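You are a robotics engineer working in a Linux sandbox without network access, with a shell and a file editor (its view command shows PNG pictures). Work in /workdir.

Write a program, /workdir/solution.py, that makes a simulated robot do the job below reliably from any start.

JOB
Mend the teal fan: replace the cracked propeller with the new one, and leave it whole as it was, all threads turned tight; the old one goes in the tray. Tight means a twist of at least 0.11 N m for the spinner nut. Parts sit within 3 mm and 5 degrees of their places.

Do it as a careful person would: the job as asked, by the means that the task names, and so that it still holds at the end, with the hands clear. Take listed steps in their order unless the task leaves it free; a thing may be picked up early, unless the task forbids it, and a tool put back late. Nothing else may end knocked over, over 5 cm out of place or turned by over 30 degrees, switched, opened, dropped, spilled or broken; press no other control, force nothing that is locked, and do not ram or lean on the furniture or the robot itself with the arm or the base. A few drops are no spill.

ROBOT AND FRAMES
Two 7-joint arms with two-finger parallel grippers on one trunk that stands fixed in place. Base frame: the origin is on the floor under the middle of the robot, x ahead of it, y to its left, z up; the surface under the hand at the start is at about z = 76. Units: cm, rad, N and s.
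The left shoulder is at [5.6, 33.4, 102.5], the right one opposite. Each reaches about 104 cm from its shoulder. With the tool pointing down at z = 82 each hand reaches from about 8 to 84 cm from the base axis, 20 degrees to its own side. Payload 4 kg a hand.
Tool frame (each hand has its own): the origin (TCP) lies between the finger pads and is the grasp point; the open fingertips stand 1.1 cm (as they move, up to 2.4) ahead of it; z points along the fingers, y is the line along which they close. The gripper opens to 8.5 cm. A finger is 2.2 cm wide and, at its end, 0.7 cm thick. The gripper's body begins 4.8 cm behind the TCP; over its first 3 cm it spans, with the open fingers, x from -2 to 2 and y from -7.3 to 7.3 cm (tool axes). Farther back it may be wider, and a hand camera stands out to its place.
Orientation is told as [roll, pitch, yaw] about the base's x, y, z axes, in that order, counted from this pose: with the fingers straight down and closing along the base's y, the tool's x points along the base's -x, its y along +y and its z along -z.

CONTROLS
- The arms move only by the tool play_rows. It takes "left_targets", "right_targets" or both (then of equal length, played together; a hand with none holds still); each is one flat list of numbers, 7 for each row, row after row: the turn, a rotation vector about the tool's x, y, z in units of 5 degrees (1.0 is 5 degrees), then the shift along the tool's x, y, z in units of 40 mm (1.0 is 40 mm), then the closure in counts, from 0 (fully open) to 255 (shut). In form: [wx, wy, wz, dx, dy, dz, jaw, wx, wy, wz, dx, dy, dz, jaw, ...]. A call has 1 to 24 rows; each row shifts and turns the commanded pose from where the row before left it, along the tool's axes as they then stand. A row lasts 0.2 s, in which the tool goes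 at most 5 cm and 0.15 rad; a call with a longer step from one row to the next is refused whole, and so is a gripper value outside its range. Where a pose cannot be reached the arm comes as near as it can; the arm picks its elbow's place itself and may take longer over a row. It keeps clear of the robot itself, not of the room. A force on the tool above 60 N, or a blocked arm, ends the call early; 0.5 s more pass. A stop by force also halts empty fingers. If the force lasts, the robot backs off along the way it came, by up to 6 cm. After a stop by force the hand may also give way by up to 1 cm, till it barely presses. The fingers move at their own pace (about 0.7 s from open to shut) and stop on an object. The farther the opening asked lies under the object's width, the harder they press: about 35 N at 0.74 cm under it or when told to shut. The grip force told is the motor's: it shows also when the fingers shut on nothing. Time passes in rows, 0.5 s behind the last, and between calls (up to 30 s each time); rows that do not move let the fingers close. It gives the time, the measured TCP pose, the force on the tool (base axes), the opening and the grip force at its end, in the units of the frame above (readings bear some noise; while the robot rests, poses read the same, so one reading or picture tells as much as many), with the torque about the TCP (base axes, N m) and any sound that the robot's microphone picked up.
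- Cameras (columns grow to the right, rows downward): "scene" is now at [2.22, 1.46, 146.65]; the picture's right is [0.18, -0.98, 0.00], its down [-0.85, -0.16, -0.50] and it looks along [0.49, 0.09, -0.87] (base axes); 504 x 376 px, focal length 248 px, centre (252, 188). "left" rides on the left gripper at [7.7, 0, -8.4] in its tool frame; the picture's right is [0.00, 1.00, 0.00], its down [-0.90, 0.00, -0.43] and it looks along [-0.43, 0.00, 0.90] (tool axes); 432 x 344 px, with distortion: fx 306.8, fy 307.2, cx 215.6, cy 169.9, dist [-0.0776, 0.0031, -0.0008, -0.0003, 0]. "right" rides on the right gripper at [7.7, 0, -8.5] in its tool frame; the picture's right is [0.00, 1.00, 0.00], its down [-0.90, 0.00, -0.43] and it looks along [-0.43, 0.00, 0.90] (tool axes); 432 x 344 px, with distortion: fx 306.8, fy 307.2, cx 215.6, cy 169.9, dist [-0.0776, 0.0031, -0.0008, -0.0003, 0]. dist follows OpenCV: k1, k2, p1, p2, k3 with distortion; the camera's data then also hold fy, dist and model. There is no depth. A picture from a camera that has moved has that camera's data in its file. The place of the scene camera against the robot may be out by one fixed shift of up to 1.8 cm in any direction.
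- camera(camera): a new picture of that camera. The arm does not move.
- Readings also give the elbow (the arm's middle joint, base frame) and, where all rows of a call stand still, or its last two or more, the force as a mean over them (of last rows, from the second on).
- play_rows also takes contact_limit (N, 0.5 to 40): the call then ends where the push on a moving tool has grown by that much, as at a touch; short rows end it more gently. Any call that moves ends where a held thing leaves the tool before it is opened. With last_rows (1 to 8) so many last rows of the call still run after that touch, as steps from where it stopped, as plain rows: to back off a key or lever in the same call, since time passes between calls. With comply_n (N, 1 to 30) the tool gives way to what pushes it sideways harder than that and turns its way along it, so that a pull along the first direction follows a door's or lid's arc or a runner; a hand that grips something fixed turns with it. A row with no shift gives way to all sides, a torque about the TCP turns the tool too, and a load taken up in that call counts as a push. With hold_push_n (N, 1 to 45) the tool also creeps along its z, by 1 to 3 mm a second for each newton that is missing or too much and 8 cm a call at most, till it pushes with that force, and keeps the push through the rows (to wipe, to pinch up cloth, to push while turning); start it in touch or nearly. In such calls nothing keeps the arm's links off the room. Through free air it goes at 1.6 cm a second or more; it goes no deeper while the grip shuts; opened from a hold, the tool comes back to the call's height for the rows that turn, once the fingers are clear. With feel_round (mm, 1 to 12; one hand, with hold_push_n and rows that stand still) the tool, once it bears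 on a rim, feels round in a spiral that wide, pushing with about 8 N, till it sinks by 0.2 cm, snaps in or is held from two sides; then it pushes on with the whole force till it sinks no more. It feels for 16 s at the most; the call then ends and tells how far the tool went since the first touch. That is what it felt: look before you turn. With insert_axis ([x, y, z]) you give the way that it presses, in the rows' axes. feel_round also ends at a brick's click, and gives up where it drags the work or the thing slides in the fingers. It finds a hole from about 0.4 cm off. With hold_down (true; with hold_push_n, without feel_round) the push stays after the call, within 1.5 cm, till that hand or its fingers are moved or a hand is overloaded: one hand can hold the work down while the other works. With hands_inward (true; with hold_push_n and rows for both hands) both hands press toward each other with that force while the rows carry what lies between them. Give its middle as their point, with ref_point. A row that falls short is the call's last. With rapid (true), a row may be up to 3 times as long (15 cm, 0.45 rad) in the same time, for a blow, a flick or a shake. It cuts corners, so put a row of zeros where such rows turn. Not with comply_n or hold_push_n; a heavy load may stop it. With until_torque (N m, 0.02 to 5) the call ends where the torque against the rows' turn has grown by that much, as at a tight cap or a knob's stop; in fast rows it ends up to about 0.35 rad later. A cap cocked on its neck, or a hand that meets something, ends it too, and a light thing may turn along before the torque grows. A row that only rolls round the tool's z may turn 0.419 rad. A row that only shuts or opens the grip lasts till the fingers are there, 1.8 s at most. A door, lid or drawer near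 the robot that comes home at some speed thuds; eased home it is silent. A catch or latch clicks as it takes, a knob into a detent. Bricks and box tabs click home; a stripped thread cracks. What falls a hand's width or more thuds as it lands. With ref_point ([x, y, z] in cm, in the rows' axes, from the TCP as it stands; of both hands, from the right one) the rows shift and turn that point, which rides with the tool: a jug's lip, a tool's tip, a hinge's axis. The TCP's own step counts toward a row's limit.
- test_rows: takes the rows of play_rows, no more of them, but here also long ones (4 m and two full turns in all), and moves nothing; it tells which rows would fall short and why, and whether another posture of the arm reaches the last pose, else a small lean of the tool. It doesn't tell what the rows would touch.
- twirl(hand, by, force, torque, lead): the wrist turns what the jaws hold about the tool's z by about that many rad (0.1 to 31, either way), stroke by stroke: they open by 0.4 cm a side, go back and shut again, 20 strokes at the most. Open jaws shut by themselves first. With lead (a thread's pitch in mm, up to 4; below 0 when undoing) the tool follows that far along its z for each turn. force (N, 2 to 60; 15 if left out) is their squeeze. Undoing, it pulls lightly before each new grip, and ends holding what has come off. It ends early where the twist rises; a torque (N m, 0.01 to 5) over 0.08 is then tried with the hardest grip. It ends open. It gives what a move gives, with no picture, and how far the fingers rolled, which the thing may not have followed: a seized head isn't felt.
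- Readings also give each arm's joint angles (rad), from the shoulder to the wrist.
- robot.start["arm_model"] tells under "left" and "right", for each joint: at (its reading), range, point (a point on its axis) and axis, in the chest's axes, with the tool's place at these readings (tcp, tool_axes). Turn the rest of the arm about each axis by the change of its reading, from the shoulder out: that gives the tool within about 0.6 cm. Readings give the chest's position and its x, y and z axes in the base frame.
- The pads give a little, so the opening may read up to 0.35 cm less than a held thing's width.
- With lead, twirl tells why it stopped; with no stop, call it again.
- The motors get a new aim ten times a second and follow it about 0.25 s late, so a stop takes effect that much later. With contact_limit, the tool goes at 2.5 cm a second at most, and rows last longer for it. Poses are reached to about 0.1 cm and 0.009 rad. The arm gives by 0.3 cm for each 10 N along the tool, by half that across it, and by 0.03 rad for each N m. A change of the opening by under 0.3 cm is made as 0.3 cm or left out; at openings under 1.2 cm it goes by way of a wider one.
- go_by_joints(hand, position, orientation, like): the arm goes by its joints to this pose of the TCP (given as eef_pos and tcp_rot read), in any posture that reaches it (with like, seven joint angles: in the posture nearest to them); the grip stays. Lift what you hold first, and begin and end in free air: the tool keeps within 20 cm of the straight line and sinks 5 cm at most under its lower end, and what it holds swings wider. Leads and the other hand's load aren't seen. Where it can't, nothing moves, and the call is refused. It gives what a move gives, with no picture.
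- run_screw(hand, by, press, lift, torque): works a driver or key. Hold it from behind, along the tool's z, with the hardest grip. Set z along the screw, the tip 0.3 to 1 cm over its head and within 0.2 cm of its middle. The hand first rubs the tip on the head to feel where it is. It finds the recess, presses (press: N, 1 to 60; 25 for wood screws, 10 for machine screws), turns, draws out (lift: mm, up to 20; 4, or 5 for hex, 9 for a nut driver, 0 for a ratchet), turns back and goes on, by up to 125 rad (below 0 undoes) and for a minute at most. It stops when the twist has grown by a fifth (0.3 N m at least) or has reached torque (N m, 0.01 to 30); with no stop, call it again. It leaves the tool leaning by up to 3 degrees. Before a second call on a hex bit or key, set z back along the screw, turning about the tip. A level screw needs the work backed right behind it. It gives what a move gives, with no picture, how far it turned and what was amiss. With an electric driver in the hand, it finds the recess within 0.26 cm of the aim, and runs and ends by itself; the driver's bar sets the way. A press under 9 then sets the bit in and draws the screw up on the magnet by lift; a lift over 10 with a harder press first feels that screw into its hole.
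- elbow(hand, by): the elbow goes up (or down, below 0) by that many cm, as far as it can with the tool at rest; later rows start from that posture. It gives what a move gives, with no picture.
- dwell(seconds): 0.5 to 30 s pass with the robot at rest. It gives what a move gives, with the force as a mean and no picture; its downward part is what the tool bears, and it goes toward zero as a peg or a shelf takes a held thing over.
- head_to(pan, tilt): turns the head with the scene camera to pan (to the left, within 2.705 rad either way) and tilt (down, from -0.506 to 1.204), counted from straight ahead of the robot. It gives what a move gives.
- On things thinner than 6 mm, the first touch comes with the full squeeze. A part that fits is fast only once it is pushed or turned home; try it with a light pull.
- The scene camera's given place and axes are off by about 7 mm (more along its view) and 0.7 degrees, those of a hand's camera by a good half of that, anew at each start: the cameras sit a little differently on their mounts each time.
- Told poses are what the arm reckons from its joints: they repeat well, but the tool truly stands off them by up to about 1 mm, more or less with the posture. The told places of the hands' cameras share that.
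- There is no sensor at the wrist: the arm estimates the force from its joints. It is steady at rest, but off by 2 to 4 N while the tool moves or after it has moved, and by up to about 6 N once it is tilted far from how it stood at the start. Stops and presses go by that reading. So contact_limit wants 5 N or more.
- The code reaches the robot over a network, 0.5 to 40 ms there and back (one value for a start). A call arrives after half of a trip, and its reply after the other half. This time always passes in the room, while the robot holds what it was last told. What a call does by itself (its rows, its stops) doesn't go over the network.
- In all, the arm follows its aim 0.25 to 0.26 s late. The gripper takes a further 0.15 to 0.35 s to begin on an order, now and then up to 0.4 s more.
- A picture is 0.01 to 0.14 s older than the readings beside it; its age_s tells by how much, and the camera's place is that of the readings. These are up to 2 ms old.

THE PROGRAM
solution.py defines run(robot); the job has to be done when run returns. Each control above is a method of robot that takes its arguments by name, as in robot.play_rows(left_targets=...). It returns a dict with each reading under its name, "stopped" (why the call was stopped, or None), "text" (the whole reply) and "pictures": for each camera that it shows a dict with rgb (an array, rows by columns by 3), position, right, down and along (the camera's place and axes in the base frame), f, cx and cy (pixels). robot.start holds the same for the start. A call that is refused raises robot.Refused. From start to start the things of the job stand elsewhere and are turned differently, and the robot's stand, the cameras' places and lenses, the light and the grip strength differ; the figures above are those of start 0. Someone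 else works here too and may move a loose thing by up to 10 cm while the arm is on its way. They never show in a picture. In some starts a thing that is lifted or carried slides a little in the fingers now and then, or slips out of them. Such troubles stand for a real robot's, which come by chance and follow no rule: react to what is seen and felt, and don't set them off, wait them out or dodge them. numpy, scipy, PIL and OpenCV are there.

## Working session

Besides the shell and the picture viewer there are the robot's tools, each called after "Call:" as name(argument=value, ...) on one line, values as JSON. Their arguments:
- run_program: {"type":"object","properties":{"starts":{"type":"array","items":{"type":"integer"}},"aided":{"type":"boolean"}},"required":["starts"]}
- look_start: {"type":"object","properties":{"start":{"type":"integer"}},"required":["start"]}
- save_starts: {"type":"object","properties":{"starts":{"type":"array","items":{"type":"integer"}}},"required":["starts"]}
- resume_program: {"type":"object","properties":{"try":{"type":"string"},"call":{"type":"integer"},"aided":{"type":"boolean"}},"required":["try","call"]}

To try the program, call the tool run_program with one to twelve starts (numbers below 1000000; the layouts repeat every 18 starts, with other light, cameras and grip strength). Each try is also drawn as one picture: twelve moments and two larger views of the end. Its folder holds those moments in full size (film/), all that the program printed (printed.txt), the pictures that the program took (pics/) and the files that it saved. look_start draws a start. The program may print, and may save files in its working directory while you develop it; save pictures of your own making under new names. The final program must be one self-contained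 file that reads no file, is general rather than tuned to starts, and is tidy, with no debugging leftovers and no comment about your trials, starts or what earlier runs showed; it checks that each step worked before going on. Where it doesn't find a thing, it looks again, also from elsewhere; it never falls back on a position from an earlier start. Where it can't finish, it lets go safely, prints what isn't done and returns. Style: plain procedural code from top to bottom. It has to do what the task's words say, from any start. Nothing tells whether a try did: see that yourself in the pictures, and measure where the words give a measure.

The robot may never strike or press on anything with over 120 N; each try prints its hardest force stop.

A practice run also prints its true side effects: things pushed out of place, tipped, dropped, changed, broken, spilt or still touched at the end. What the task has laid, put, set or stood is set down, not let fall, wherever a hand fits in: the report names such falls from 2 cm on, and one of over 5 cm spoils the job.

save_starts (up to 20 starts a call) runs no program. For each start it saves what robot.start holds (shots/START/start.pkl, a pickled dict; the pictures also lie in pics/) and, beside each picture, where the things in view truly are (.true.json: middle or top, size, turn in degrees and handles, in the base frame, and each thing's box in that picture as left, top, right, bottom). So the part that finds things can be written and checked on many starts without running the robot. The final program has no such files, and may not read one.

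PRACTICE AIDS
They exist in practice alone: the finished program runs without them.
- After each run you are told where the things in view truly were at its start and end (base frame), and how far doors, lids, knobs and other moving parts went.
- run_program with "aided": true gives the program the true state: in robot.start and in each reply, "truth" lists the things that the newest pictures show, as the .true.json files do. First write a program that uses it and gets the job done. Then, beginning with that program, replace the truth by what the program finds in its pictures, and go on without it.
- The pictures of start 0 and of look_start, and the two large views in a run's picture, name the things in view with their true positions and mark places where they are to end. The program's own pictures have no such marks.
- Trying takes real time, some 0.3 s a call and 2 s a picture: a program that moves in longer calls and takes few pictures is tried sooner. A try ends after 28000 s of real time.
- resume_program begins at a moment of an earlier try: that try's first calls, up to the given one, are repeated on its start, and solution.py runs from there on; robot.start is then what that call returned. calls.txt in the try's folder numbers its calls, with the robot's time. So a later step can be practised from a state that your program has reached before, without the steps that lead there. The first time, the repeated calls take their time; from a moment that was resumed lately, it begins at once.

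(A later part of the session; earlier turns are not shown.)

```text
truly, parts that move: test block lid turns from 0 (shut) to 100 (open) degrees: -0 at the start, -0 to -0 on the way, -0 at the end; meter test key slides from 0 (shut) to 2 (open) mm: -0 at the start, -0 to -0 on the way, -0 at the end; fan head turns from 0 (shut) to 35 (open) degrees: 0.1 at the start, 0.1 to 0.1 on the way, 0.1 at the end; fan rotor turns from 0 (shut) to 360 (open) degrees: -0 at the start, -0 to -0 on the way, -0 at the end
e 0.38 off [ 0.08 -0.07 -0.07] pose [ 52.42 -14.33  92.23] err [ 0.02 -0.13 -0.07] yawerr 0.0 tilt 0
Setback: the far clip doesn't sit right
    [1053s #348] measure_fan right 089_right_measure_fan score 0.72 fan [ 39.78 -16.  ] 7.86 err [ 0.04 -0.06] -0.1 tilt 0
    [1053s #348] sits_right True dome score 0.83 off [ 0.   -0.01 -0.02] pose [ 39.78 -16.01  91.76] err [ 0.04 -0.07  0.06] yawerr -0.1 tilt 0
    [1053s #348] sits_right False far clip score 0.39 off [-0.05 -0.03  0.07] pose [ 52.31 -14.29  92.37] err [-0.09 -0.09  0.07] yawerr 0.0 tilt 0
Setback: the far clip doesn't sit right
    [1060s #352] measure_fan right 091_right_measure_fan score 0.72 fan [ 39.78 -15.98] 7.87 err [ 0.04 -0.05] -0.1 tilt 0
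    [1060s #352] sits_right True dome score 0.83 off [ 0. -0. -0.] pose [ 39.78 -15.99  91.78] err [ 0.04 -0.05  0.08] yawerr -0.1 tilt 0
    [1060s #352] sits_right False far clip score 0.39 off [-0.38  0.12  0.51] pose [ 51.98 -14.12  92.81] err [-0.42  0.08  0.51] yawerr 0.0 tilt 0
Setback: the far clip doesn't sit right
    [1067s #356] measure_fan right 093_right_measure_fan score 0.72 fan [ 39.77 -15.98] 7.88 err [ 0.03 -0.05] -0.1 tilt 0
    [1067s #356] sits_right True dome score 0.82 off [-0.   -0.   -0.01] pose [ 39.77 -15.99  91.77] err [ 0.03 -0.05  0.07] yawerr -0.1 tilt 0
    [1067s #356] sits_right False far clip score 0.43 off [-0.57  0.18  0.72] pose [ 51.78 -14.06  93.02] err [-0.62  0.14  0.72] yawerr 0.0 tilt 0
Setback: the far clip doesn't sit right
    [1074s #360] measure_fan right 095_right_measure_fan score 0.72 fan [ 39.77 -15.99] 7.87 err [ 0.03 -0.05] -0.1 tilt 0
    [1074s #360] sits_right True dome score 0.82 off [-0.   -0.01 -0.02] pose [ 39.76 -15.99  91.76] err [ 0.02 -0.06  0.06] yawerr -0.1 tilt 0
    [1074s #360] sits_right False far clip score 0.46 off [-0.89  0.35  1.14] pose [ 51.45 -13.89  93.44] err [-0.95  0.31  1.14] yawerr 0.0 tilt 0
Setback: the far clip doesn't sit right
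    [1081s #364] measure_fan right 097_right_measure_fan score 0.72 fan [ 39.77 -15.98] 7.82 err [ 0.03 -0.04] -0.2 tilt 0
    [1081s #364] sits_right True dome score 0.81 off [-0.01 -0.   -0.01] pose [ 39.76 -15.98  91.77] err [ 0.02 -0.05  0.07] yawerr -0.2 tilt 0
    [1081s #364] sits_right False far clip score 0.43 off [-0.58  0.24  0.76] pose [ 51.77 -14.01  93.06] err [-0.63  0.19  0.76] yawerr 0.0 tilt 0
Setback: the far clip doesn't sit right
[1081s #364] STEP recover []
[1081s #364] STEP withdraw []
Not done: check the closed fan

start 4: the program ran to its end; ended at 1094 s after 368 calls; force stops 0; side effects: none; picture: runs/020_start4/film.png
truly, at the start (base frame, cm): teal fan middle [46.5, 3.1, 84.8], turned -94.0 degrees; new propeller middle [40.3, -25.2, 77.5], turned -133.0 degrees; wire dome middle [46.5, 3.1, 94.5], turned -94.0 degrees; spinner nut middle [45.5, 3.2, 93.4], turned -94.0 degrees; push-on clip middle [58.2, 2.2, 93.3], turned -94.0 degrees; push-on clip middle [40.0, 14.6, 93.3], turned -94.0 degrees; push-on clip middle [38.4, -7.3, 93.3], turned -94.0 degrees; cracked propeller middle [45.5, 2.2, 90.7], turned -94.0 degrees; tray top [37.1, 30.4, 76.4], turned -95.0 degrees; tray middle [37.1, 30.4, 77.7], turned -95.0 degrees; test block lid middle [57.3, 40.0, 79.0], turned to -0.0 degrees (shut 0.0, open 100.0); quick-connect test block middle [58.0, 40.0, 78.1], turned -90.0 degrees
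truly, at the end (base frame, cm): teal fan middle [46.2, 3.0, 84.8], turned -96.0 degrees; new propeller middle [45.2, 2.2, 90.7], turned -96.0 degrees; wire dome middle [46.3, 3.0, 94.5], turned -96.0 degrees; push-on clip middle [40.1, 14.7, 93.3], turned -95.0 degrees; push-on clip middle [37.8, -7.2, 93.3], turned -95.0 degrees; cracked propeller middle [37.1, 29.2, 77.9], turned -94.0 degrees; tray top [37.1, 30.4, 76.4], turned -95.0 degrees; tray middle [37.1, 30.4, 77.7], turned -95.0 degrees; test block lid middle [57.3, 40.0, 79.0], turned to -0.0 degrees (shut 0.0, open 100.0); quick-connect test block middle [58.0, 40.0, 78.1], turned -90.0 degrees; new white capacitor middle [53.1, 63.7, 76.9], turned -70.0 degrees
truly, parts that move: test block lid turns from 0 (shut) to 100 (open) degrees: -0 at the start, -0 to -0 on the way, -0 at the end; fan head turns from 0 (shut) to 35 (open) degrees: 0.1 at the start, 0.1 to 0.1 on the way, 0.1 at the end
  [1052s #346] sits_right False far clip score 0.39 off [-0.55  0.2   0.61] pose [57.35  1.99 92.91] err [ 17.25 -12.71   0.61] yawerr 0.0 tilt 0
Setback: the far clip doesn't sit right
    [1060s #350] measure_fan right 089_right_measure_fan score 0.73 fan [45.27  3.11] -5.94 err [0.03 0.01] 0.1 tilt 0
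    [1060s #350] sits_right True dome score 0.83 off [-0.02  0.   -0.  ] pose [45.25  3.11 91.78] err [-0.08  0.01  0.08] yawerr 0.1 tilt 0
    [1060s #350] sits_right False far clip score 0.39 off [-0.56  0.24  0.61] pose [57.34  2.03 92.91] err [-0.56  0.23  0.61] yawerr 0.0 tilt 0
Setback: the far clip doesn't sit right
    [1066s #354] measure_fan right 091_right_measure_fan score 0.73 fan [45.28  3.11] -5.95 err [0.04 0.01] 0.1 tilt 0
    [1066s #354] sits_right True dome score 0.83 off [-0.02 -0.01 -0.03] pose [45.26  3.1  91.75] err [-0.08  0.    0.05] yawerr 0.1 tilt 0
    [1066s #354] sits_right False far clip score 0.39 off [-0.63  0.24  0.71] pose [57.28  2.04 93.01] err [ 17.18 -12.66   0.71] yawerr 0.0 tilt 0
Setback: the far clip doesn't sit right
    [1074s #358] measure_fan right 093_right_measure_fan score 0.73 fan [45.28  3.11] -5.96 err [0.05 0.01] 0.0 tilt 0
    [1074s #358] sits_right True dome score 0.83 off [-0.01 -0.   -0.01] pose [45.27  3.1  91.77] err [-0.06  0.    0.07] yawerr 0.0 tilt 0
    [1074s #358] sits_right False far clip score 0.38 off [-0.38  0.08  0.41] pose [57.54  1.86 92.71] err [-0.36  0.06  0.41] yawerr 0.0 tilt 0
Setback: the far clip doesn't sit right
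    [1081s #362] measure_fan right 095_right_measure_fan score 0.74 fan [45.29  3.1 ] -5.94 err [ 0.05 -0.  ] 0.1 tilt 0
    [1081s #362] sits_right True dome score 0.83 off [-0.01 -0.01 -0.02] pose [45.27  3.1  91.76] err [-0.06 -0.01  0.06] yawerr 0.1 tilt 0
    [1081s #362] sits_right False far clip score 0.4 off [-0.13 -0.04  0.12] pose [57.78  1.75 92.42] err [19.98  8.95  0.12] yawerr 0.0 tilt 0
Setback: the far clip doesn't sit right
    [1088s #366] measure_fan right 097_right_measure_fan score 0.73 fan [45.27  3.11] -5.98 err [0.03 0.  ] 0.0 tilt 0
    [1088s #366] sits_right True dome score 0.83 off [-0.02 -0.   -0.03] pose [45.25  3.11 91.75] err [-0.09  0.    0.05] yawerr 0.0 tilt 0
    [1088s #366] sits_right False far clip score 0.39 off [-0.5   0.21  0.5 ] pose [57.4   1.99 92.8 ] err [-0.5   0.19  0.5 ] yawerr 0.0 tilt 0
Setback: the far clip doesn't sit right
[1088s #366] STEP recover []
[1088s #366] STEP withdraw []
Not done: check the closed fan

start 6: the program ran to its end; ended at 502 s after 157 calls; force stops 0; side effects: sf spinner is still touched; picture: runs/020_start6/film.png
truly, at the start (base frame, cm): teal fan middle [37.1, -16.5, 84.8], turned -83.0 degrees; new propeller middle [40.0, -47.3, 77.5], turned 139.0 degrees; wire dome middle [37.1, -16.5, 94.5], turned -83.0 degrees; spinner nut middle [36.2, -16.6, 93.4], turned -83.0 degrees; push-on clip middle [48.8, -15.1, 93.3], turned -83.0 degrees; push-on clip middle [28.6, -6.5, 93.3], turned -83.0 degrees; push-on clip middle [31.2, -28.3, 93.3], turned -83.0 degrees; cracked propeller middle [36.3, -17.6, 90.7], turned -83.0 degrees; tray top [32.3, 11.0, 76.4], turned -84.0 degrees; test block lid middle [52.2, 20.0, 79.0], turned to -0.0 degrees (shut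 0.0, open 100.0); tray middle [32.3, 11.0, 77.7], turned -84.0 degrees; quick-connect test block middle [53.0, 20.0, 78.1], turned -90.0 degrees; teal fan leaflet middle [70.9, -11.0, 89.3], turned -93.0 degrees
truly, at the end (base frame, cm): teal fan middle [37.1, -16.5, 84.8], turned -83.0 degrees; new propeller middle [40.0, -47.3, 77.5], turned 139.0 degrees; wire dome middle [36.6, -73.5, 78.7], turned -87.0 degrees; spinner nut middle [36.0, -58.8, 106.7], turned -45.0 degrees; push-on clip middle [58.5, -46.6, 76.9], turned -84.0 degrees; push-on clip middle [64.5, -38.7, 76.9], turned -79.0 degrees; cracked propeller middle [36.3, -17.6, 90.7], turned -83.0 degrees; tray top [32.3, 11.0, 76.4], turned -84.0 degrees; new white capacitor middle [48.1, 43.7, 76.9], turned -70.0 degrees; new black capacitor middle [55.3, 46.9, 76.9], turned -20.0 degrees; capacitor meter middle [58.0, 55.0, 78.3], turned -90.0 degrees; test block lid middle [52.2, 20.0, 79.0], turned to -0.0 degrees (shut 0.0, open 100.0); red motor lead middle [70.7, -54.9, 83.3]; quick-connect test block middle [53.0, 20.0, 78.1], turned -90.0 degrees
truly, parts that move: test block lid turns from 0 (shut) to 100 (open) degrees: -0 at the start, -0 to -0 on the way, -0 at the end; fan head turns from 0 (shut) to 35 (open) degrees: 0.1 at the start, 0 to 1 on the way, 1 at the end; fan rotor turns from 0 (shut) to 360 (open) degrees: -0 at the start, -0 to 1.1 on the way, 1.1 at the end
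s still 
    [463s #131] free_place spinner nut [ 65.   -45.68]
Setback: the right hand fell short of [ 65. -46.  84.]
    [475s #135] free_place spinner nut [ 65.   -45.68]
Setback: the right hand fell short of [ 65. -46.  84.]
    [476s #136] free_place spinner nut [ 65.   -45.68]
Setback: the right hand fell short of [ 65. -46.  84.]
    [477s #137] free_place spinner nut [ 65.   -45.68]
Setback: the right hand fell short of [ 65. -46.  84.]
    [478s #138] free_place spinner nut [ 65.   -45.68]
Setback: the right hand fell short of [ 65. -46.  84.]
    [479s #139] free_place spinner nut [ 65.   -45.68]
Setback: the right hand fell short of [ 65. -46.  84.]
    [481s #140] free_place spinner nut [ 65.   -45.68]
Setback: the right hand fell short of [ 65. -46.  84.]
    [482s #141] free_place spinner nut [ 65.   -45.68]
Setback: the right hand fell short of [ 65. -46.  84.]
    [483s #142] free_place spinner nut [ 65.   -45.68]
Setback: the right hand fell short of [ 65. -46.  84.]
    [484s #143] free_place spinner nut [ 65.   -45.68]
Setback: the right hand fell short of [ 65. -46.  84.]
[485s #144] STEP recover []
    [485s #144] free_place spinner nut [ 65.   -45.68]
Setback: the right hand fell short of [ 65. -46.  84.]
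    [486s #145] free_place spinner nut [ 65.   -45.68]
Setback: the right hand fell short of [ 65. -46.  84.]
    [488s #146] free_place spinner nut [ 65.   -45.68]
Setback: the right hand fell short of [ 65. -46.  84.]
    [489s #147] free_place spinner nut [ 65.   -45.68]
Setback: the right hand fell short of [ 65. -46.  84.]
    [490s #148] free_place spinner nut [ 65.   -45.68]
Setback: the right hand fell short of [ 65. -46.  84.]
    [491s #149] free_place spinner nut [ 65.   -45.68]
Setback: the right hand fell short of [ 65. -46.  84.]
    [492s #150] free_place spinner nut [ 65.   -45.68]
Setback: the right hand fell short of [ 65. -46.  84.]
    [493s #151] free_place spinner nut [ 65.   -45.68]
Setback: the right hand fell short of [ 65. -46.  84.]
    [494s #152] free_place spinner nut [ 65.   -45.68]
Setback: the right hand fell short of [ 65. -46.  84.]
    [496s #153] free_place spinner nut [ 65.   -45.68]
Setback: the right hand fell short of [ 65. -46.  84.]
[497s #154] STEP withdraw []
Not done: unscrew the spinner nut; lay the cracked propeller in the tray; fit the new propeller; tighten the spinner nut; put the dome back; click on the far clip; click on the right clip; click on the left clip; check the closed fan

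start 7: the program ran to its end; ended at 523 s after 180 calls; force stops 0; side effects: none; picture: runs/020_start7/film.png
truly, at the start (base frame, cm): teal fan middle [34.6, -21.4, 84.8], turned -96.0 degrees; new propeller middle [40.6, -51.3, 77.5], turned 1.0 degrees; wire dome middle [34.6, -21.4, 94.5], turned -96.0 degrees; push-on clip middle [46.3, -22.6, 93.3], turned -96.0 degrees; push-on clip middle [28.4, -9.7, 93.3], turned -96.0 degrees; push-on clip middle [26.2, -31.6, 93.3], turned -96.0 degrees; cracked propeller middle [33.5, -22.3, 90.7], turned -96.0 degrees; tray top [32.5, 9.3, 76.4], turned -90.0 degrees; teal fan leaflet middle [71.3, -8.5, 89.3], turned -92.0 degrees; tray middle [32.5, 9.3, 77.7], turned -90.0 degrees; test block lid middle [52.2, 20.0, 79.0], turned to -0.0 degrees (shut 0.0, open 100.0); quick-connect test block middle [53.0, 20.0, 78.1], turned -90.0 degrees
truly, at the end (base frame, cm): teal fan middle [34.6, -21.4, 84.8], turned -96.0 degrees; new propeller middle [40.6, -51.3, 77.5], turned 1.0 degrees; wire dome middle [35.5, -77.4, 78.7], turned -96.0 degrees; spinner nut middle [60.4, -47.3, 77.1], turned -93.0 degrees; push-on clip middle [56.1, -41.3, 76.9], turned -95.0 degrees; push-on clip middle [24.5, -59.4, 76.9], turned -96.0 degrees; push-on clip middle [64.6, -40.3, 76.9], turned -96.0 degrees; cracked propeller middle [33.5, -22.3, 90.7], turned -96.0 degrees; tray top [32.5, 9.3, 76.4], turned -90.0 degrees; meter test key middle [50.8, 55.0, 79.8], slid to -0.0 (shut 0.0, open 0.2); new white capacitor middle [48.1, 43.7, 76.9], turned -70.0 degrees; new black capacitor middle [55.3, 46.9, 76.9], turned -20.0 degrees; capacitor meter middle [58.0, 55.0, 78.3], turned -90.0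 degrees; red motor lead middle [70.5, -54.7, 83.2]; test block lid middle [52.2, 20.0, 79.0], turned to -0.0 degrees (shut 0.0, open 100.0); taped splice middle [66.4, -65.7, 76.5], turned -90.0 degrees
truly, parts that move: test block lid turns from 0 (shut) to 100 (open) degrees: -0 at the start, -0 to -0 on the way, -0 at the end; meter test key slides from 0 (shut) to 2 (open) mm: -0 at the start, -0 to -0 on the way, -0 at the end; fan head turns from 0 (shut) to 35 (open) degrees: 0.1 at the start, 0.1 to 0.1 on the way, 0.1 at the end; fan rotor turns from 0 (shut) to 360 (open) degrees: -0 at the start, -0 to -0 on the way, -0 at the end
oint 1 at its end (1 is at the shoulder); short by 1.3 cm and 0.017 rad) 
Setback: the right hand fell short of [ 36. -63. 108.]
    [512s #168] play_rows right [38.04, -61.81, 107.75] [0.021, -0.044, -1.599] w 5.72 F [1.5, 0.3, -1.5] right hand out of reach, approached as far as the arm can: row 1 (row 1: joint 1 at its end (1 is at the shoulder); short by 1.3 cm and 0.017 rad) 
Setback: the right hand fell short of [ 36. -63. 108.]
    [513s #170] play_rows right [38.05, -61.82, 107.74] [0.021, -0.044, -1.599] w 5.72 F [1.4, 0.3, -1.4] right hand out of reach, approached as far as the arm can: row 1 (row 1: joint 1 at its end (1 is at the shoulder); short by 1.3 cm and 0.035 rad) 
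Setback: the right hand fell short of [ 36. -63. 108.]
    [515s #172] play_rows right [38.03, -61.79, 107.86] [0.02, -0.044, -1.592] w 5.72 F [0.4, 0.6, -0.1] right hand out of reach, approached as far as the arm can: row 1 (row 1: joint 1 at its end (1 is at the shoulder); short by 1.3 cm and 0.035 rad) 
Setback: the right hand fell short of [ 36. -63. 108.]
    [517s #174] play_rows right [37.98, -61.89, 107.83] [0.02, -0.044, -1.592] w 5.72 F [0.7, -0.4, -1.2] right hand out of reach, approached as far as the arm can: row 1 (row 1: joint 1 at its end (1 is at the shoulder); short by 1.3 cm and 0.035 rad) 
Setback: the right hand fell short of [ 36. -63. 108.]
    [519s #176] play_rows right [37.96, -61.97, 107.99] [0.019, -0.044, -1.583] w 5.72 F [1.5, 0.8, -0.3] right hand out of reach, approached as far as the arm can: row 1 (row 1: joint 1 at its end (1 is at the shoulder); short by 1.2 cm and 0.035 rad) 
Setback: the right hand fell short of [ 36. -63. 108.]
    [521s #178] play_rows right [37.96, -61.97, 108.09] [0.019, -0.044, -1.583] w 5.72 F [0.4, 1.7, -0.6] right hand out of reach, approached as far as the arm can: row 1 (row 1: joint 1 at its end (1 is at the shoulder); short by 1.2 cm and 0.035 rad) 
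Setback: the right hand fell short of [ 36. -63. 108.]
    [523s #180] play_rows right [37.95, -62.06, 108.28] [0.024, -0.052, -1.578] w 5.72 F [0.3, -0.5, 0.1] right hand out of reach, approached as far as the arm can: row 1 (row 1: joint 1 at its end (1 is at the shoulder); short by 1.1 cm and 0.035 rad) 
Setback: the right hand fell short of [ 36. -63. 108.]
Not done: lay the cracked propeller in the tray; fit the new propeller; tighten the spinner nut; put the dome back; click on the far clip; click on the right clip; click on the left clip; check the closed fan

start 8: the program ran to its end; ended at 505 s after 312 calls; force stops 0; side effects: none; picture: runs/020_start8/film.png
truly, at the start (base frame, cm): teal fan middle [40.6, -0.7, 84.8], turned -98.0 degrees; new propeller middle [40.5, -31.7, 77.5], turned -122.0 degrees; wire dome middle [40.6, -0.7, 94.5], turned -98.0 degrees; spinner nut middle [39.7, -0.5, 93.4], turned -98.0 degrees; push-on clip middle [52.3, -2.2, 93.3], turned -98.0 degrees; push-on clip middle [34.8, 11.2, 93.3], turned -98.0 degrees; push-on clip middle [31.9, -10.6, 93.3], turned -98.0 degrees; cracked propeller middle [39.6, -1.5, 90.7], turned -98.0 degrees; tray top [37.0, 31.4, 76.4], turned -84.0 degrees; tray middle [37.0, 31.4, 77.7], turned -84.0 degrees
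truly, at the end (base frame, cm): teal fan middle [40.6, -0.7, 84.8], turned -98.0 degrees; new propeller middle [40.5, -31.7, 77.5], turned -122.0 degrees; wire dome middle [40.6, -0.7, 94.5], turned -98.0 degrees; push-on clip middle [52.3, -2.2, 93.3], turned -98.0 degrees; push-on clip middle [34.8, 11.2, 93.3], turned -98.0 degrees; push-on clip middle [31.9, -10.6, 93.3], turned -98.0 degrees; cracked propeller middle [39.6, -1.5, 90.7], turned -98.0 degrees; tray top [37.0, 31.4, 76.4], turned -84.0 degrees; tray middle [37.0, 31.4, 77.7], turned -84.0 degrees; test block lid middle [57.3, 40.0, 79.0], turned to -0.0 degrees (shut 0.0, open 100.0); quick-connect test block middle [58.0, 40.0, 78.1], turned -90.0 degrees; new white capacitor middle [53.1, 63.7, 76.9], turned -70.0 degrees
truly, parts that move: test block lid turns from 0 (shut) to 100 (open) degrees: -0 at the start, -0 to -0 on the way, -0 at the end
rate score 0.28
Setback: the right camera's pictures of the fan disagree
    [124s #80] calibrate left [0.24 0.02 0.17] [0.35 0.17 0.13] score 0.7 fan [39.67 -0.52] -7.65 err [0.03 0.04] 0.3 tilt 0
    [148s #93] calibrate RAISED 045_right_calibrate score 0.28
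Setback: the right camera's pictures of the fan disagree
    [174s #111] calibrate left [0.23 0.   0.17] [0.28 0.18 0.16] score 0.7 fan [39.66 -0.51] -7.64 err [0.02 0.06] 0.4 tilt 0
    [199s #124] calibrate RAISED 060_right_calibrate score 0.33
Setback: the right camera's pictures of the fan disagree
    [224s #142] calibrate left [ 0.29 -0.08  0.17] [0.08 0.05 0.07] score 0.7 fan [39.67 -0.51] -7.60 err [0.03 0.06] 0.4 tilt 0
    [248s #155] calibrate RAISED 075_right_calibrate score 0.77
Setback: the right camera's pictures of the fan disagree
    [273s #173] calibrate left [0.28 0.02 0.16] [ 0.32  0.07 -0.12] score 0.7 fan [39.66 -0.51] -7.40 err [0.02 0.05] 0.6 tilt 0
    [298s #186] calibrate RAISED 090_right_calibrate score 0.29
Setback: the right camera's pictures of the fan disagree
    [322s #204] calibrate left [ 0.23 -0.01  0.17] [ 0.24  0.18 -0.  ] score 0.7 fan [39.67 -0.51] -7.50 err [0.03 0.05] 0.5 tilt 0
    [347s #217] calibrate RAISED 105_right_calibrate score 0.28
Setback: the right camera's pictures of the fan disagree
    [372s #235] calibrate left [ 0.25 -0.01  0.17] [0.26 0.14 0.02] score 0.7 fan [39.66 -0.51] -7.52 err [0.03 0.05] 0.5 tilt 0
    [398s #248] calibrate RAISED 120_right_calibrate score 0.5
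Setback: the right camera's pictures of the fan disagree
    [423s #266] calibrate left [ 0.29 -0.04  0.17] [ 0.15  0.07 -0.03] score 0.7 fan [39.65 -0.51] -7.50 err [0.01 0.06] 0.5 tilt 0
    [448s #279] calibrate RAISED 135_right_calibrate score 0.3
Setback: the right camera's pictures of the fan disagree
    [473s #297] calibrate left [ 0.28 -0.05  0.18] [ 0.12  0.07 -0.11] score 0.7 fan [39.67 -0.51] -7.42 err [0.03 0.05] 0.6 tilt 0
    [498s #310] calibrate RAISED 150_right_calibrate score 0.36
Setback: the right camera's pictures of the fan disagree
[498s #310] STEP recover []
[498s #310] STEP withdraw []
Not done: find the fan, the new propeller and the tray; pull off the far clip; pull off the right clip; pull off the left clip; lift off the dome; unscrew the spinner nut; lay the cracked propeller in the tray; fit the new propeller; tighten the spinner nut; put the dome back; click on the far clip; click on the right clip; click on the left clip; check the closed fan

start 9: the program ran to its end; ended at 1105 s after 369 calls; force stops 0; side effects: none; picture: runs/020_start9/film.png
truly, at the start (base frame, cm): teal fan middle [47.7, -13.6, 84.8], turned -74.0 degrees; new propeller middle [46.6, -42.8, 77.5], turned -177.0 degrees; wire dome middle [47.7, -13.6, 94.5], turned -74.0 degrees; spinner nut middle [46.8, -13.8, 93.4], turned -74.0 degrees; push-on clip middle [59.0, -10.4, 93.3], turned -74.0 degrees; push-on clip middle [37.7, -5.0, 93.3], turned -74.0 degrees; push-on clip middle [43.7, -26.2, 93.3], turned -74.0 degrees; cracked propeller middle [47.1, -14.8, 90.7], turned -74.0 degrees; tray top [42.1, 17.1, 76.4], turned -93.0 degrees; tray middle [42.1, 17.1, 77.7], turned -93.0 degrees; test block lid middle [62.2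, 25.0, 79.0], turned to -0.0 degrees (shut 0.0, open 100.0); quick-connect test block middle [63.0, 25.0, 78.1], turned -90.0 degrees
truly, at the end (base frame, cm): teal fan middle [47.7, -13.6, 84.8], turned -74.0 degrees; new propeller middle [45.9, -13.6, 90.7], turned 164.0 degrees; wire dome middle [47.8, -13.6, 94.5], turned -74.0 degrees; push-on clip middle [59.0, -10.3, 93.3], turned -74.0 degrees; push-on clip middle [37.7, -5.1, 93.3], turned -75.0 degrees; push-on clip middle [43.8, -26.2, 93.3], turned -73.0 degrees; cracked propeller middle [42.6, 16.0, 77.9], turned -73.0 degrees; tray top [42.1, 17.1, 76.4], turned -93.0 degrees; new white capacitor middle [58.1, 48.7, 76.9], turned -70.0 degrees; tray middle [42.1, 17.1, 77.7], turned -93.0 degrees; new black capacitor middle [65.3, 51.9, 76.9], turned -20.0 degrees; test block lid middle [62.2, 25.0, 79.0], turned to -0.0 degrees (shut 0.0, open 100.0)
truly, parts that move: test block lid turns from 0 (shut) to 100 (open) degrees: -0 at the start, -0 to -0 on the way, -0 at the end; fan head turns from 0 (shut) to 35 (open) degrees: 0.1 at the start, 0.1 to 0.1 on the way, 0.1 at the end; fan rotor turns from 0 (shut) to 360 (open) degrees: -0 at the start, -0 to -0 on the way, -0 at the end
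 clip doesn't sit right
    [1078s #355] measure_fan right 091_right_measure_fan score 0.72 fan [ 46.86 -13.87] 16.25 err [0.09 0.  ] 0.3 tilt 0
    [1078s #355] sits_right True dome score 0.81 off [ 0.01 -0.01 -0.  ] pose [ 46.87 -13.88  91.78] err [ 0.   -0.01  0.08] yawerr 0.3 tilt 0
    [1078s #355] sits_right True far clip score 0.64 off [-0.04 -0.06  0.  ] pose [ 59.01 -10.37  92.3 ] err [ 0.01 -0.07  0.  ] yawerr 0.0 tilt 0
    [1078s #355] sits_right False right clip score 0.61 off [0.19 0.27 0.68] pose [ 44.03 -25.94  92.98] err [0.23 0.26 0.68] yawerr 0.0 tilt 0
Setback: the right clip doesn't sit right
    [1084s #359] measure_fan right 093_right_measure_fan score 0.72 fan [ 46.87 -13.87] 16.26 err [ 0.1 -0. ] 0.3 tilt 0
    [1084s #359] sits_right True dome score 0.81 off [ 0.   -0.01  0.  ] pose [ 46.87 -13.87  91.78] err [ 0.01 -0.01  0.08] yawerr 0.3 tilt 0
    [1084s #359] sits_right True far clip score 0.64 off [-0.05 -0.05  0.06] pose [ 59.01 -10.36  92.36] err [ 0.01 -0.06  0.06] yawerr 0.0 tilt 0
    [1084s #359] sits_right False right clip score 0.62 off [0.14 0.2  0.6 ] pose [ 43.99 -26.    92.9 ] err [0.19 0.2  0.6 ] yawerr 0.0 tilt 0
Setback: the right clip doesn't sit right
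    [1092s #363] measure_fan right 095_right_measure_fan score 0.72 fan [ 46.86 -13.86] 16.30 err [0.1 0. ] 0.3 tilt 0
    [1092s #363] sits_right True dome score 0.81 off [ 0.01 -0.01 -0.  ] pose [ 46.87 -13.88  91.78] err [ 0.01 -0.01  0.08] yawerr 0.3 tilt 0
    [1092s #363] sits_right True far clip score 0.65 off [-0.12 -0.04  0.14] pose [ 58.93 -10.34  92.44] err [-0.07 -0.04  0.14] yawerr 0.0 tilt 0
    [1092s #363] sits_right False right clip score 0.56 off [0.42 0.33 0.32] pose [ 44.27 -25.87  92.62] err [0.47 0.33 0.32] yawerr 0.0 tilt 0
Setback: the right clip doesn't sit right
    [1099s #367] measure_fan right 097_right_measure_fan score 0.72 fan [ 46.87 -13.87] 16.28 err [ 0.1 -0. ] 0.3 tilt 0
    [1099s #367] sits_right True dome score 0.81 off [ 0.01 -0.01 -0.  ] pose [ 46.87 -13.88  91.78] err [ 0.01 -0.01  0.08] yawerr 0.3 tilt 0
    [1099s #367] sits_right True far clip score 0.65 off [-0.14 -0.06  0.21] pose [ 58.91 -10.37  92.51] err [-0.09 -0.07  0.21] yawerr 0.0 tilt 0
    [1099s #367] sits_right False right clip score 0.58 off [0.23 0.28 0.43] pose [ 44.08 -25.92  92.73] err [0.28 0.28 0.43] yawerr 0.0 tilt 0
Setback: the right clip doesn't sit right
[1099s #367] STEP recover []
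[1099s #367] STEP withdraw []
Not done: check the closed fan

start 11: the program ran to its end; ended at 598 s after 233 calls; force stops 0; side effects: none; picture: runs/020_start11/film.png
truly, at the start (base frame, cm): teal fan middle [39.1, -7.2, 84.8], turned -93.0 degrees; new propeller middle [37.7, -43.1, 77.5], turned 40.0 degrees; wire dome middle [39.1, -7.2, 94.5], turned -93.0 degrees; spinner nut middle [38.2, -7.1, 93.4], turned -93.0 degrees; push-on clip middle [50.9, -7.8, 93.3], turned -93.0 degrees; push-on clip middle [32.4, 4.2, 93.3], turned -93.0 degrees; push-on clip middle [31.3, -17.8, 93.3], turned -93.0 degrees; cracked propeller middle [38.1, -8.1, 90.7], turned -93.0 degrees; tray top [32.4, 19.5, 76.4], turned -92.0 degrees; tray middle [32.4, 19.5, 77.7], turned -92.0 degrees; test block lid middle [52.2, 30.0, 79.0], turned to -0.0 degrees (shut 0.0, open 100.0); teal fan leaflet middle [71.8, 0.2, 89.3], turned -90.0 degrees; quick-connect test block middle [53.0, 30.0, 78.1], turned -90.0 degrees
truly, at the end (base frame, cm): teal fan middle [39.1, -7.2, 84.8], turned -93.0 degrees; new propeller middle [37.7, -43.1, 77.5], turned 40.0 degrees; wire dome middle [38.1, -70.2, 78.7], turned -93.0 degrees; spinner nut middle [52.8, -40.1, 77.1], turned -92.0 degrees; cracked propeller middle [38.2, -8.1, 90.7], turned -89.0 degrees; tray top [32.4, 19.5, 76.4], turned -92.0 degrees; test block lid middle [52.2, 30.0, 79.0], turned to -0.0 degrees (shut 0.0, open 100.0); quick-connect test block middle [53.0, 30.0, 78.1], turned -90.0 degrees; tray middle [32.4, 19.5, 77.7], turned -92.0 degrees; red motor lead middle [70.5, -44.7, 83.2]; taped splice middle [66.4, -55.7, 76.5], turned -90.0 degrees
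truly, parts that move: test block lid turns from 0 (shut) to 100 (open) degrees: -0 at the start, -0 to -0 on the way, -0 at the end; fan head turns from 0 (shut) to 35 (open) degrees: 0.1 at the start, 0.1 to 0.1 on the way, 0.1 at the end; fan rotor turns from 0 (shut) to 360 (open) degrees: -0 at the start, -0 to -0 on the way, -0 at the end
tool; the commanded pose is now the measured one 
Setback: the cracked propeller has slipped out of the fingers
    [528s #163] find_tray [32.25 19.25 79.4   0.    0.    0.  ] true [[32.4, 19.5, 77.7]]
    [531s #165] pin_down cracked propeller 041_left_find score 0.21 NONE pose [40.55  0.42 76.  ] err [  2.42   7.55 -13.2 ] yawerr -5.0 tilt 0
    [533s #167] pin_down cracked propeller 042_left_find score 0.13 NONE pose [27.75 -8.78 76.  ] err [-10.38  -1.65 -13.2 ] yawerr -5.0 tilt 0
    [542s #173] pin_down cracked propeller 045_left_find score 0.28 NONE pose [35.35 -1.58 76.  ] err [ -2.78   5.55 -13.2 ] yawerr -5.0 tilt 0
Setback: the cracked propeller isn't to be seen
    [554s #186] find_tray [32.25 19.   79.4   0.    0.    0.  ] true [[32.4, 19.5, 77.7]]
    [556s #188] pin_down cracked propeller 051_left_find score 0.23 NONE pose [40.55  0.42 76.  ] err [  2.42   7.55 -13.2 ] yawerr -5.0 tilt 0
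    [559s #190] pin_down cracked propeller 052_left_find score 0.11 NONE pose [27.35 -8.78 76.  ] err [-10.78  -1.65 -13.2 ] yawerr -5.0 tilt 0
    [567s #196] pin_down cracked propeller 055_left_find score 0.28 NONE pose [35.35 -1.58 76.  ] err [ -2.78   5.55 -13.2 ] yawerr -5.0 tilt 0
Setback: the cracked propeller isn't where it was
    [576s #206] find_tray [32.25 19.   79.4   0.    0.    0.  ] true [[32.4, 19.5, 77.7]]
Setback: the cracked propeller isn't where it was
    [579s #210] find_tray [32.25 19.   79.4   0.    0.    0.  ] true [[32.4, 19.5, 77.7]]
Setback: the cracked propeller isn't where it was
    [582s #214] find_tray [32.25 19.   79.4   0.    0.    0.  ] true [[32.4, 19.5, 77.7]]
Setback: the cracked propeller isn't where it was
    [585s #218] find_tray [32.25 19.   79.4   0.    0.    0.  ] true [[32.4, 19.5, 77.7]]
Setback: the cracked propeller isn't where it was
    [588s #222] find_tray [32.25 19.25 79.4   0.    0.    0.  ] true [[32.4, 19.5, 77.7]]
Setback: the cracked propeller isn't where it was
    [590s #226] find_tray [32.25 19.25 79.4   0.    0.    0.  ] true [[32.4, 19.5, 77.7]]
Setback: the cracked propeller isn't where it was
    [593s #230] find_tray [32.25 19.25 79.4   0.    0.    0.  ] true [[32.4, 19.5, 77.7]]
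Setback: the cracked propeller isn't where it was
[593s #231] STEP recover []
[593s #231] STEP withdraw []
Not done: lay the cracked propeller in the tray; fit the new propeller; tighten the spinner nut; put the dome back; click on the far clip; click on the right clip; click on the left clip; check the closed fan

start 12: the program ran to its end; ended at 1091 s after 368 calls; force stops 0; side effects: none; picture: runs/020_start12/film.png
truly, at the start (base frame, cm): teal fan middle [43.4, -18.4, 84.8], turned -80.0 degrees; new propeller middle [45.5, -48.7, 77.5], turned 44.0 degrees; wire dome middle [43.4, -18.4, 94.5], turned -80.0 degrees; spinner nut middle [42.5, -18.5, 93.4], turned -80.0 degrees; push-on clip middle [55.0, -16.3, 93.3], turned -80.0 degrees; push-on clip middle [34.3, -8.9, 93.3], turned -80.0 degrees; push-on clip middle [38.2, -30.5, 93.3], turned -80.0 degrees; cracked propeller middle [42.7, -19.5, 90.7], turned -80.0 degrees; tray top [37.4, 9.8, 76.4], turned -94.0 degrees; tray middle [37.4, 9.8, 77.7], turned -94.0 degrees; test block lid middle [57.2, 20.0, 79.0], turned to -0.0 degrees (shut 0.0, open 100.0)
truly, at the end (base frame, cm): teal fan middle [43.4, -18.4, 84.8], turned -80.0 degrees; new propeller middle [43.3, -17.9, 90.7], turned 38.0 degrees; wire dome middle [43.5, -18.4, 94.5], turned -80.0 degrees; push-on clip middle [55.0, -16.3, 93.3], turned -80.0 degrees; push-on clip middle [34.3, -8.8, 93.3], turned -80.0 degrees; push-on clip middle [38.2, -30.5, 93.3], turned -79.0 degrees; cracked propeller middle [37.8, 8.4, 77.9], turned -80.0 degrees; tray top [37.4, 9.8, 76.4], turned -94.0 degrees; new white capacitor middle [53.1, 43.7, 76.9], turned -70.0 degrees; new black capacitor middle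 [60.3, 46.9, 76.9], turned -20.0 degrees; insulating tape middle [52.0, 65.0, 76.9], turned -90.0 degrees; capacitor meter middle [63.0, 55.0, 78.3], turned -90.0 degrees; test block lid middle [57.2, 20.0, 79.0], turned to -0.0 degrees (shut 0.0, open 100.0)
truly, parts that move: test block lid turns from 0 (shut) to 100 (open) degrees: -0 at the start, -0 to -0 on the way, -0 at the end; fan head turns from 0 (shut) to 35 (open) degrees: 0.1 at the start, 0.1 to 0.1 on the way, 0.1 at the end; fan rotor turns from 0 (shut) to 360 (open) degrees: -0 at the start, -0 to -0 on the way, -0 at the end
t True far clip score 0.47 off [-0.16  0.01  0.17] pose [ 54.88 -16.26  92.47] err [-0.12  0.04  0.17] yawerr 0.0 tilt 0
    [1064s #354] sits_right True right clip score 0.67 off [-0.18  0.01  0.05] pose [ 38.09 -30.49  92.35] err [-0.11  0.01  0.05] yawerr 0.0 tilt 0
    [1064s #354] sits_right False left clip score 0.24 off [-0.55  0.19 -0.46] pose [33.78 -8.67 91.84] err [-0.52  0.13 -0.46] yawerr 0.0 tilt 0
Setback: the left clip doesn't sit right
    [1071s #358] measure_fan right 093_right_measure_fan score 0.71 fan [ 42.54 -18.55] 10.32 err [0.1  0.01] 0.3 tilt 0
    [1071s #358] sits_right True dome score 0.81 off [-0.01 -0.02  0.  ] pose [ 42.54 -18.57  91.78] err [-0.01 -0.01  0.08] yawerr 0.3 tilt 0
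    [1071s #358] sits_right True far clip score 0.48 off [-0.16  0.01  0.18] pose [ 54.87 -16.27  92.48] err [-0.13  0.03  0.18] yawerr 0.0 tilt 0
    [1071s #358] sits_right False right clip score 0.64 off [-0.23 -0.11 -0.63] pose [ 38.04 -30.62  91.67] err [-0.16 -0.12 -0.63] yawerr 0.0 tilt 0
Setback: the right clip doesn't sit right
    [1078s #362] measure_fan right 095_right_measure_fan score 0.71 fan [ 42.55 -18.57] 10.31 err [0.11 0.  ] 0.3 tilt 0
    [1078s #362] sits_right True dome score 0.8 off [-0.01 -0.02 -0.  ] pose [ 42.54 -18.59  91.78] err [ 0.   -0.02  0.08] yawerr 0.3 tilt 0
    [1078s #362] sits_right True far clip score 0.49 off [-0.13  0.03  0.16] pose [ 54.91 -16.26  92.46] err [-0.09  0.04  0.16] yawerr 0.0 tilt 0
    [1078s #362] sits_right True right clip score 0.67 off [-0.19  0.    0.05] pose [ 38.09 -30.52  92.35] err [-0.11 -0.02  0.05] yawerr 0.0 tilt 0
    [1078s #362] sits_right False left clip score 0.25 off [-0.46  0.13 -0.36] pose [33.87 -8.76 91.94] err [-0.43  0.04 -0.36] yawerr 0.0 tilt 0
Setback: the left clip doesn't sit right
    [1085s #366] measure_fan right 097_right_measure_fan score 0.71 fan [ 42.55 -18.58] 10.30 err [ 0.11 -0.01] 0.3 tilt 0
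    [1085s #366] sits_right True dome score 0.8 off [-0.   -0.02  0.01] pose [ 42.55 -18.6   91.79] err [ 0.01 -0.03  0.09] yawerr 0.3 tilt 0
    [1085s #366] sits_right True far clip score 0.48 off [-0.16  0.01  0.2 ] pose [ 54.89 -16.29  92.5 ] err [-0.11  0.01  0.2 ] yawerr 0.0 tilt 0
    [1085s #366] sits_right False right clip score 0.62 off [-0.29 -0.17 -0.77] pose [ 37.98 -30.7   91.53] err [-0.22 -0.2  -0.77] yawerr 0.0 tilt 0
Setback: the right clip doesn't sit right
[1085s #366] STEP recover []
[1085s #366] STEP withdraw []
Not done: check the closed fan

start 13: the program ran to its end; ended at 165 s after 111 calls; force stops 0; side effects: none; picture: runs/020_start13/film.png
truly, at the start (base frame, cm): teal fan middle [49.6, -10.9, 84.8], turned -86.0 degrees; new propeller middle [42.0, -40.5, 77.5], turned -49.0 degrees; wire dome middle [49.7, -10.9, 94.5], turned -86.0 degrees; spinner nut middle [48.7, -11.0, 93.4], turned -86.0 degrees; push-on clip middle [61.4, -10.2, 93.3], turned -86.0 degrees; push-on clip middle [41.7, -0.4, 93.3], turned -86.0 degrees; push-on clip middle [43.1, -22.4, 93.3], turned -86.0 degrees; cracked propeller middle [48.8, -12.0, 90.7], turned -86.0 degrees; tray top [37.3, 23.5, 76.4], turned -87.0 degrees; tray middle [37.3, 23.5, 77.7], turned -87.0 degrees; test block lid middle [57.3, 30.0, 79.0], turned to -0.0 degrees (shut 0.0, open 100.0); teal fan leaflet middle [76.1, -0.2, 89.3], turned -89.0 degrees; quick-connect test block middle [58.0, 30.0, 78.1], turned -90.0 degrees
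truly, at the end (base frame, cm): teal fan middle [49.6, -11.0, 84.8], turned -86.0 degrees; new propeller middle [42.0, -40.5, 77.5], turned -49.0 degrees; wire dome middle [49.7, -11.0, 94.5], turned -86.0 degrees; push-on clip middle [66.2, -35.5, 76.9], turned -86.0 degrees; push-on clip middle [41.7, -0.4, 93.3], turned -86.0 degrees; push-on clip middle [57.6, -39.5, 76.9], turned -86.0 degrees; cracked propeller middle [48.8, -12.0, 90.7], turned -86.0 degrees; tray top [37.3, 23.5, 76.4], turned -87.0 degrees; new white capacitor middle [53.1, 53.7, 76.9], turned -70.0 degrees; tray middle [37.3, 23.5, 77.7], turned -87.0 degrees; test block lid middle [57.3, 30.0, 79.0], turned to -0.0 degrees (shut 0.0, open 100.0); quick-connect test block middle [58.0, 30.0, 78.1], turned -90.0 degrees; new black capacitor middle [60.3, 56.9, 76.9], turned -20.0 degrees
truly, parts that move: test block lid turns from 0 (shut) to 100 (open) degrees: -0 at the start, -0 to -0 on the way, -0 at the end; fan head turns from 0 (shut) to 35 (open) degrees: 0.1 at the start, 0.1 to 0.1 on the way, 0.1 at the end; fan rotor turns from 0 (shut) to 360 (open) degrees: -0 at the start, -0 to -0 on the way, -0 at the end
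fell short of [ 42.  -0. 100.]
    [144s #91] play_rows right [42.74, -3.04, 99.58] [0.01, 0.005, -1.051] w 4.25 F [0.5, -1.7, 0.0] right hand out of reach, approached as far as the arm can: row 1 (row 1: joint 1 at its end (1 is at the shoulder); short by 1.4 cm and 0.035 rad) 
Setback: the right hand fell short of [ 42.  -0. 100.]
    [147s #94] play_rows right [42.78, -2.94, 99.58] [0.01, 0.005, -1.051] w 4.25 F [0.6, -1.2, -0.2] right hand out of reach, approached as far as the arm can: row 1 (row 1: joint 1 at its end (1 is at the shoulder); short by 1.4 cm and 0.035 rad) 
Setback: the right hand fell short of [ 42.  -0. 100.]
    [149s #97] play_rows right [42.78, -2.95, 99.68] [0.01, 0.005, -1.051] w 4.25 F [1.2, -0.5, 0.2] right hand out of reach, approached as far as the arm can: row 1 (row 1: joint 1 at its end (1 is at the shoulder); short by 1.4 cm and 0.035 rad) 
Setback: the right hand fell short of [ 42.  -0. 100.]
    [152s #100] play_rows right [42.77, -2.86, 99.68] [0.01, 0.005, -1.051] w 4.25 F [1.2, -0.4, 0.3] right hand out of reach, approached as far as the arm can: row 1 (row 1: joint 1 at its end (1 is at the shoulder); short by 1.4 cm and 0.035 rad) 
Setback: the right hand fell short of [ 42.  -0. 100.]
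    [154s #103] play_rows right [42.75, -2.84, 99.67] [0.016, 0.012, -1.051] w 4.25 F [1.1, 0.6, 0.9] right hand out of reach, approached as far as the arm can: row 1 (row 1: joint 1 at its end (1 is at the shoulder); short by 1.3 cm and 0.035 rad) 
Setback: the right hand fell short of [ 42.  -0. 100.]
    [157s #106] play_rows right [42.75, -2.82, 99.67] [0.016, 0.012, -1.051] w 4.25 F [0.5, 1.3, 1.1] right hand out of reach, approached as far as the arm can: row 1 (row 1: joint 1 at its end (1 is at the shoulder); short by 1.3 cm and 0.035 rad) 
Setback: the right hand fell short of [ 42.  -0. 100.]
[157s #106] STEP recover []
[157s #106] STEP withdraw []
    [159s #108] play_rows right [42.85, -2.9, 102.69] [0.017, 0.014, -1.051] w 4.25 F [1.4, -1.3, -0.2] right hand out of reach, approached as far as the arm can: row 1 (row 1: joint 1 at its end (1 is at the shoulder); short by 2.9 cm and 0.087 rad) 
Setback: the right hand fell short of [ 42.  -0. 102.]
Not done: pull off the left clip; lift off the dome; unscrew the spinner nut; lay the cracked propeller in the tray; fit the new propeller; tighten the spinner nut; put the dome back; click on the far clip; click on the right clip; click on the left clip; check the closed fan

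start 14: the program ran to its end; ended at 1120 s after 373 calls; force stops 0; side effects: none; picture: runs/020_start14/film.png
truly, at the start (base frame, cm): teal fan middle [43.6, -2.6, 84.8], turned -105.0 degrees; new propeller middle [37.3, -32.1, 77.5], turned -112.0 degrees; wire dome middle [43.6, -2.6, 94.5], turned -105.0 degrees; spinner nut middle [42.7, -2.4, 93.4], turned -105.0 degrees; push-on clip middle [55.0, -5.7, 93.3], turned -105.0 degrees; push-on clip middle [39.5, 9.9, 93.3], turned -105.0 degrees; push-on clip middle [33.7, -11.4, 93.3], turned -105.0 degrees; cracked propeller middle [42.5, -3.3, 90.7], turned -105.0 degrees; tray top [37.0, 28.6, 76.4], turned -94.0 degrees; tray middle [37.0, 28.6, 77.7], turned -94.0 degrees; test block lid middle [57.3, 35.0, 79.0], turned to -0.0 degrees (shut 0.0, open 100.0); quick-connect test block middle [58.0, 35.0, 78.1], turned -90.0 degrees; teal fan leaflet middle [76.6, 8.4, 89.3], turned -90.0 degrees
truly, at the end (base frame, cm): teal fan middle [43.5, -2.7, 84.8], turned -105.0 degrees; new propeller middle [42.4, -3.4, 90.7], turned -104.0 degrees; wire dome middle [43.5, -2.6, 94.5], turned -106.0 degrees; push-on clip middle [39.5, 9.9, 93.3], turned -106.0 degrees; push-on clip middle [33.6, -11.3, 93.3], turned -105.0 degrees; cracked propeller middle [36.8, 27.6, 77.9], turned -106.0 degrees; tray top [37.0, 28.6, 76.4], turned -94.0 degrees; tray middle [37.0, 28.6, 77.7], turned -94.0 degrees; test block lid middle [57.3, 35.0, 79.0], turned to -0.0 degrees (shut 0.0, open 100.0); new white capacitor middle [53.1, 58.7, 76.9], turned -70.0 degrees; quick-connect test block middle [58.0, 35.0, 78.1], turned -90.0 degrees; new black capacitor middle [60.3, 61.9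, 76.9], turned -20.0 degrees
truly, parts that move: test block lid turns from 0 (shut) to 100 (open) degrees: -0 at the start, -0 to -0 on the way, -0 at the end; fan head turns from 0 (shut) to 35 (open) degrees: 0.1 at the start, 0.1 to 0.1 on the way, 0.1 at the end; fan rotor turns from 0 (shut) to 360 (open) degrees: -0 at the start, -0 to -0 on the way, -0 at the end
1] sits_right False far clip score 0.35 off [-0.36  0.35  0.63] pose [54.5  -5.41 92.93] err [ 15.   -15.31   0.63] yawerr 0.0 tilt 0
Setback: the far clip doesn't sit right
    [1085s #355] measure_fan right 090_right_measure_fan score 0.74 fan [42.59 -2.36] -15.47 err [0.03 0.09] -0.5 tilt 0
    [1085s #355] sits_right True dome score 0.82 off [-0.01 -0.02 -0.04] pose [42.58 -2.39 91.74] err [ 0.01 -0.05  0.04] yawerr 0.5 tilt 0
    [1085s #355] sits_right False far clip score 0.35 off [-0.23  0.24  0.48] pose [54.6  -5.51 92.78] err [-0.3   0.29  0.48] yawerr 0.0 tilt 0
Setback: the far clip doesn't sit right
    [1092s #359] measure_fan right 092_right_measure_fan score 0.74 fan [42.58 -2.35] -15.45 err [0.02 0.1 ] -0.4 tilt 0
    [1092s #359] sits_right True dome score 0.82 off [-0.01 -0.02 -0.03] pose [42.57 -2.37 91.75] err [ 0.01 -0.04  0.05] yawerr 0.6 tilt 0
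    [1092s #359] sits_right False far clip score 0.35 off [-0.38  0.34  0.7 ] pose [54.44 -5.39 93.  ] err [ 14.94 -15.29   0.7 ] yawerr 0.0 tilt 0
Setback: the far clip doesn't sit right
    [1099s #363] measure_fan right 094_right_measure_fan score 0.75 fan [42.6  -2.35] -15.46 err [0.04 0.1 ] -0.5 tilt 0
    [1099s #363] sits_right True dome score 0.82 off [-0.01 -0.02 -0.  ] pose [42.6  -2.37 91.78] err [ 0.03 -0.04  0.08] yawerr 0.5 tilt 0
    [1099s #363] sits_right False far clip score 0.35 off [-0.13  0.17  0.38] pose [54.72 -5.57 92.68] err [-0.18  0.23  0.38] yawerr 0.0 tilt 0
Setback: the far clip doesn't sit right
    [1107s #367] measure_fan right 096_right_measure_fan score 0.74 fan [42.62 -2.37] -15.50 err [0.06 0.08] -0.5 tilt 0
    [1107s #367] sits_right True dome score 0.83 off [ 0.   -0.01  0.02] pose [42.63 -2.37 91.8 ] err [ 0.06 -0.04  0.1 ] yawerr 0.5 tilt 0
    [1107s #367] sits_right False far clip score 0.35 off [-0.18  0.24  0.51] pose [54.68 -5.52 92.81] err [ 15.18 -15.42   0.51] yawerr 0.0 tilt 0
Setback: the far clip doesn't sit right
    [1114s #371] measure_fan right 098_right_measure_fan score 0.75 fan [42.58 -2.36] -15.47 err [0.02 0.09] -0.5 tilt 0
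    [1114s #371] sits_right True dome score 0.83 off [-0.01 -0.02 -0.03] pose [42.57 -2.38 91.75] err [ 0.   -0.05  0.05] yawerr 0.5 tilt 0
    [1114s #371] sits_right False far clip score 0.34 off [-0.37  0.36  0.65] pose [54.45 -5.39 92.95] err [-0.45  0.41  0.65] yawerr 0.0 tilt 0
Setback: the far clip doesn't sit right
[1114s #371] STEP recover []
[1114s #371] STEP withdraw []
Not done: check the closed fan
```

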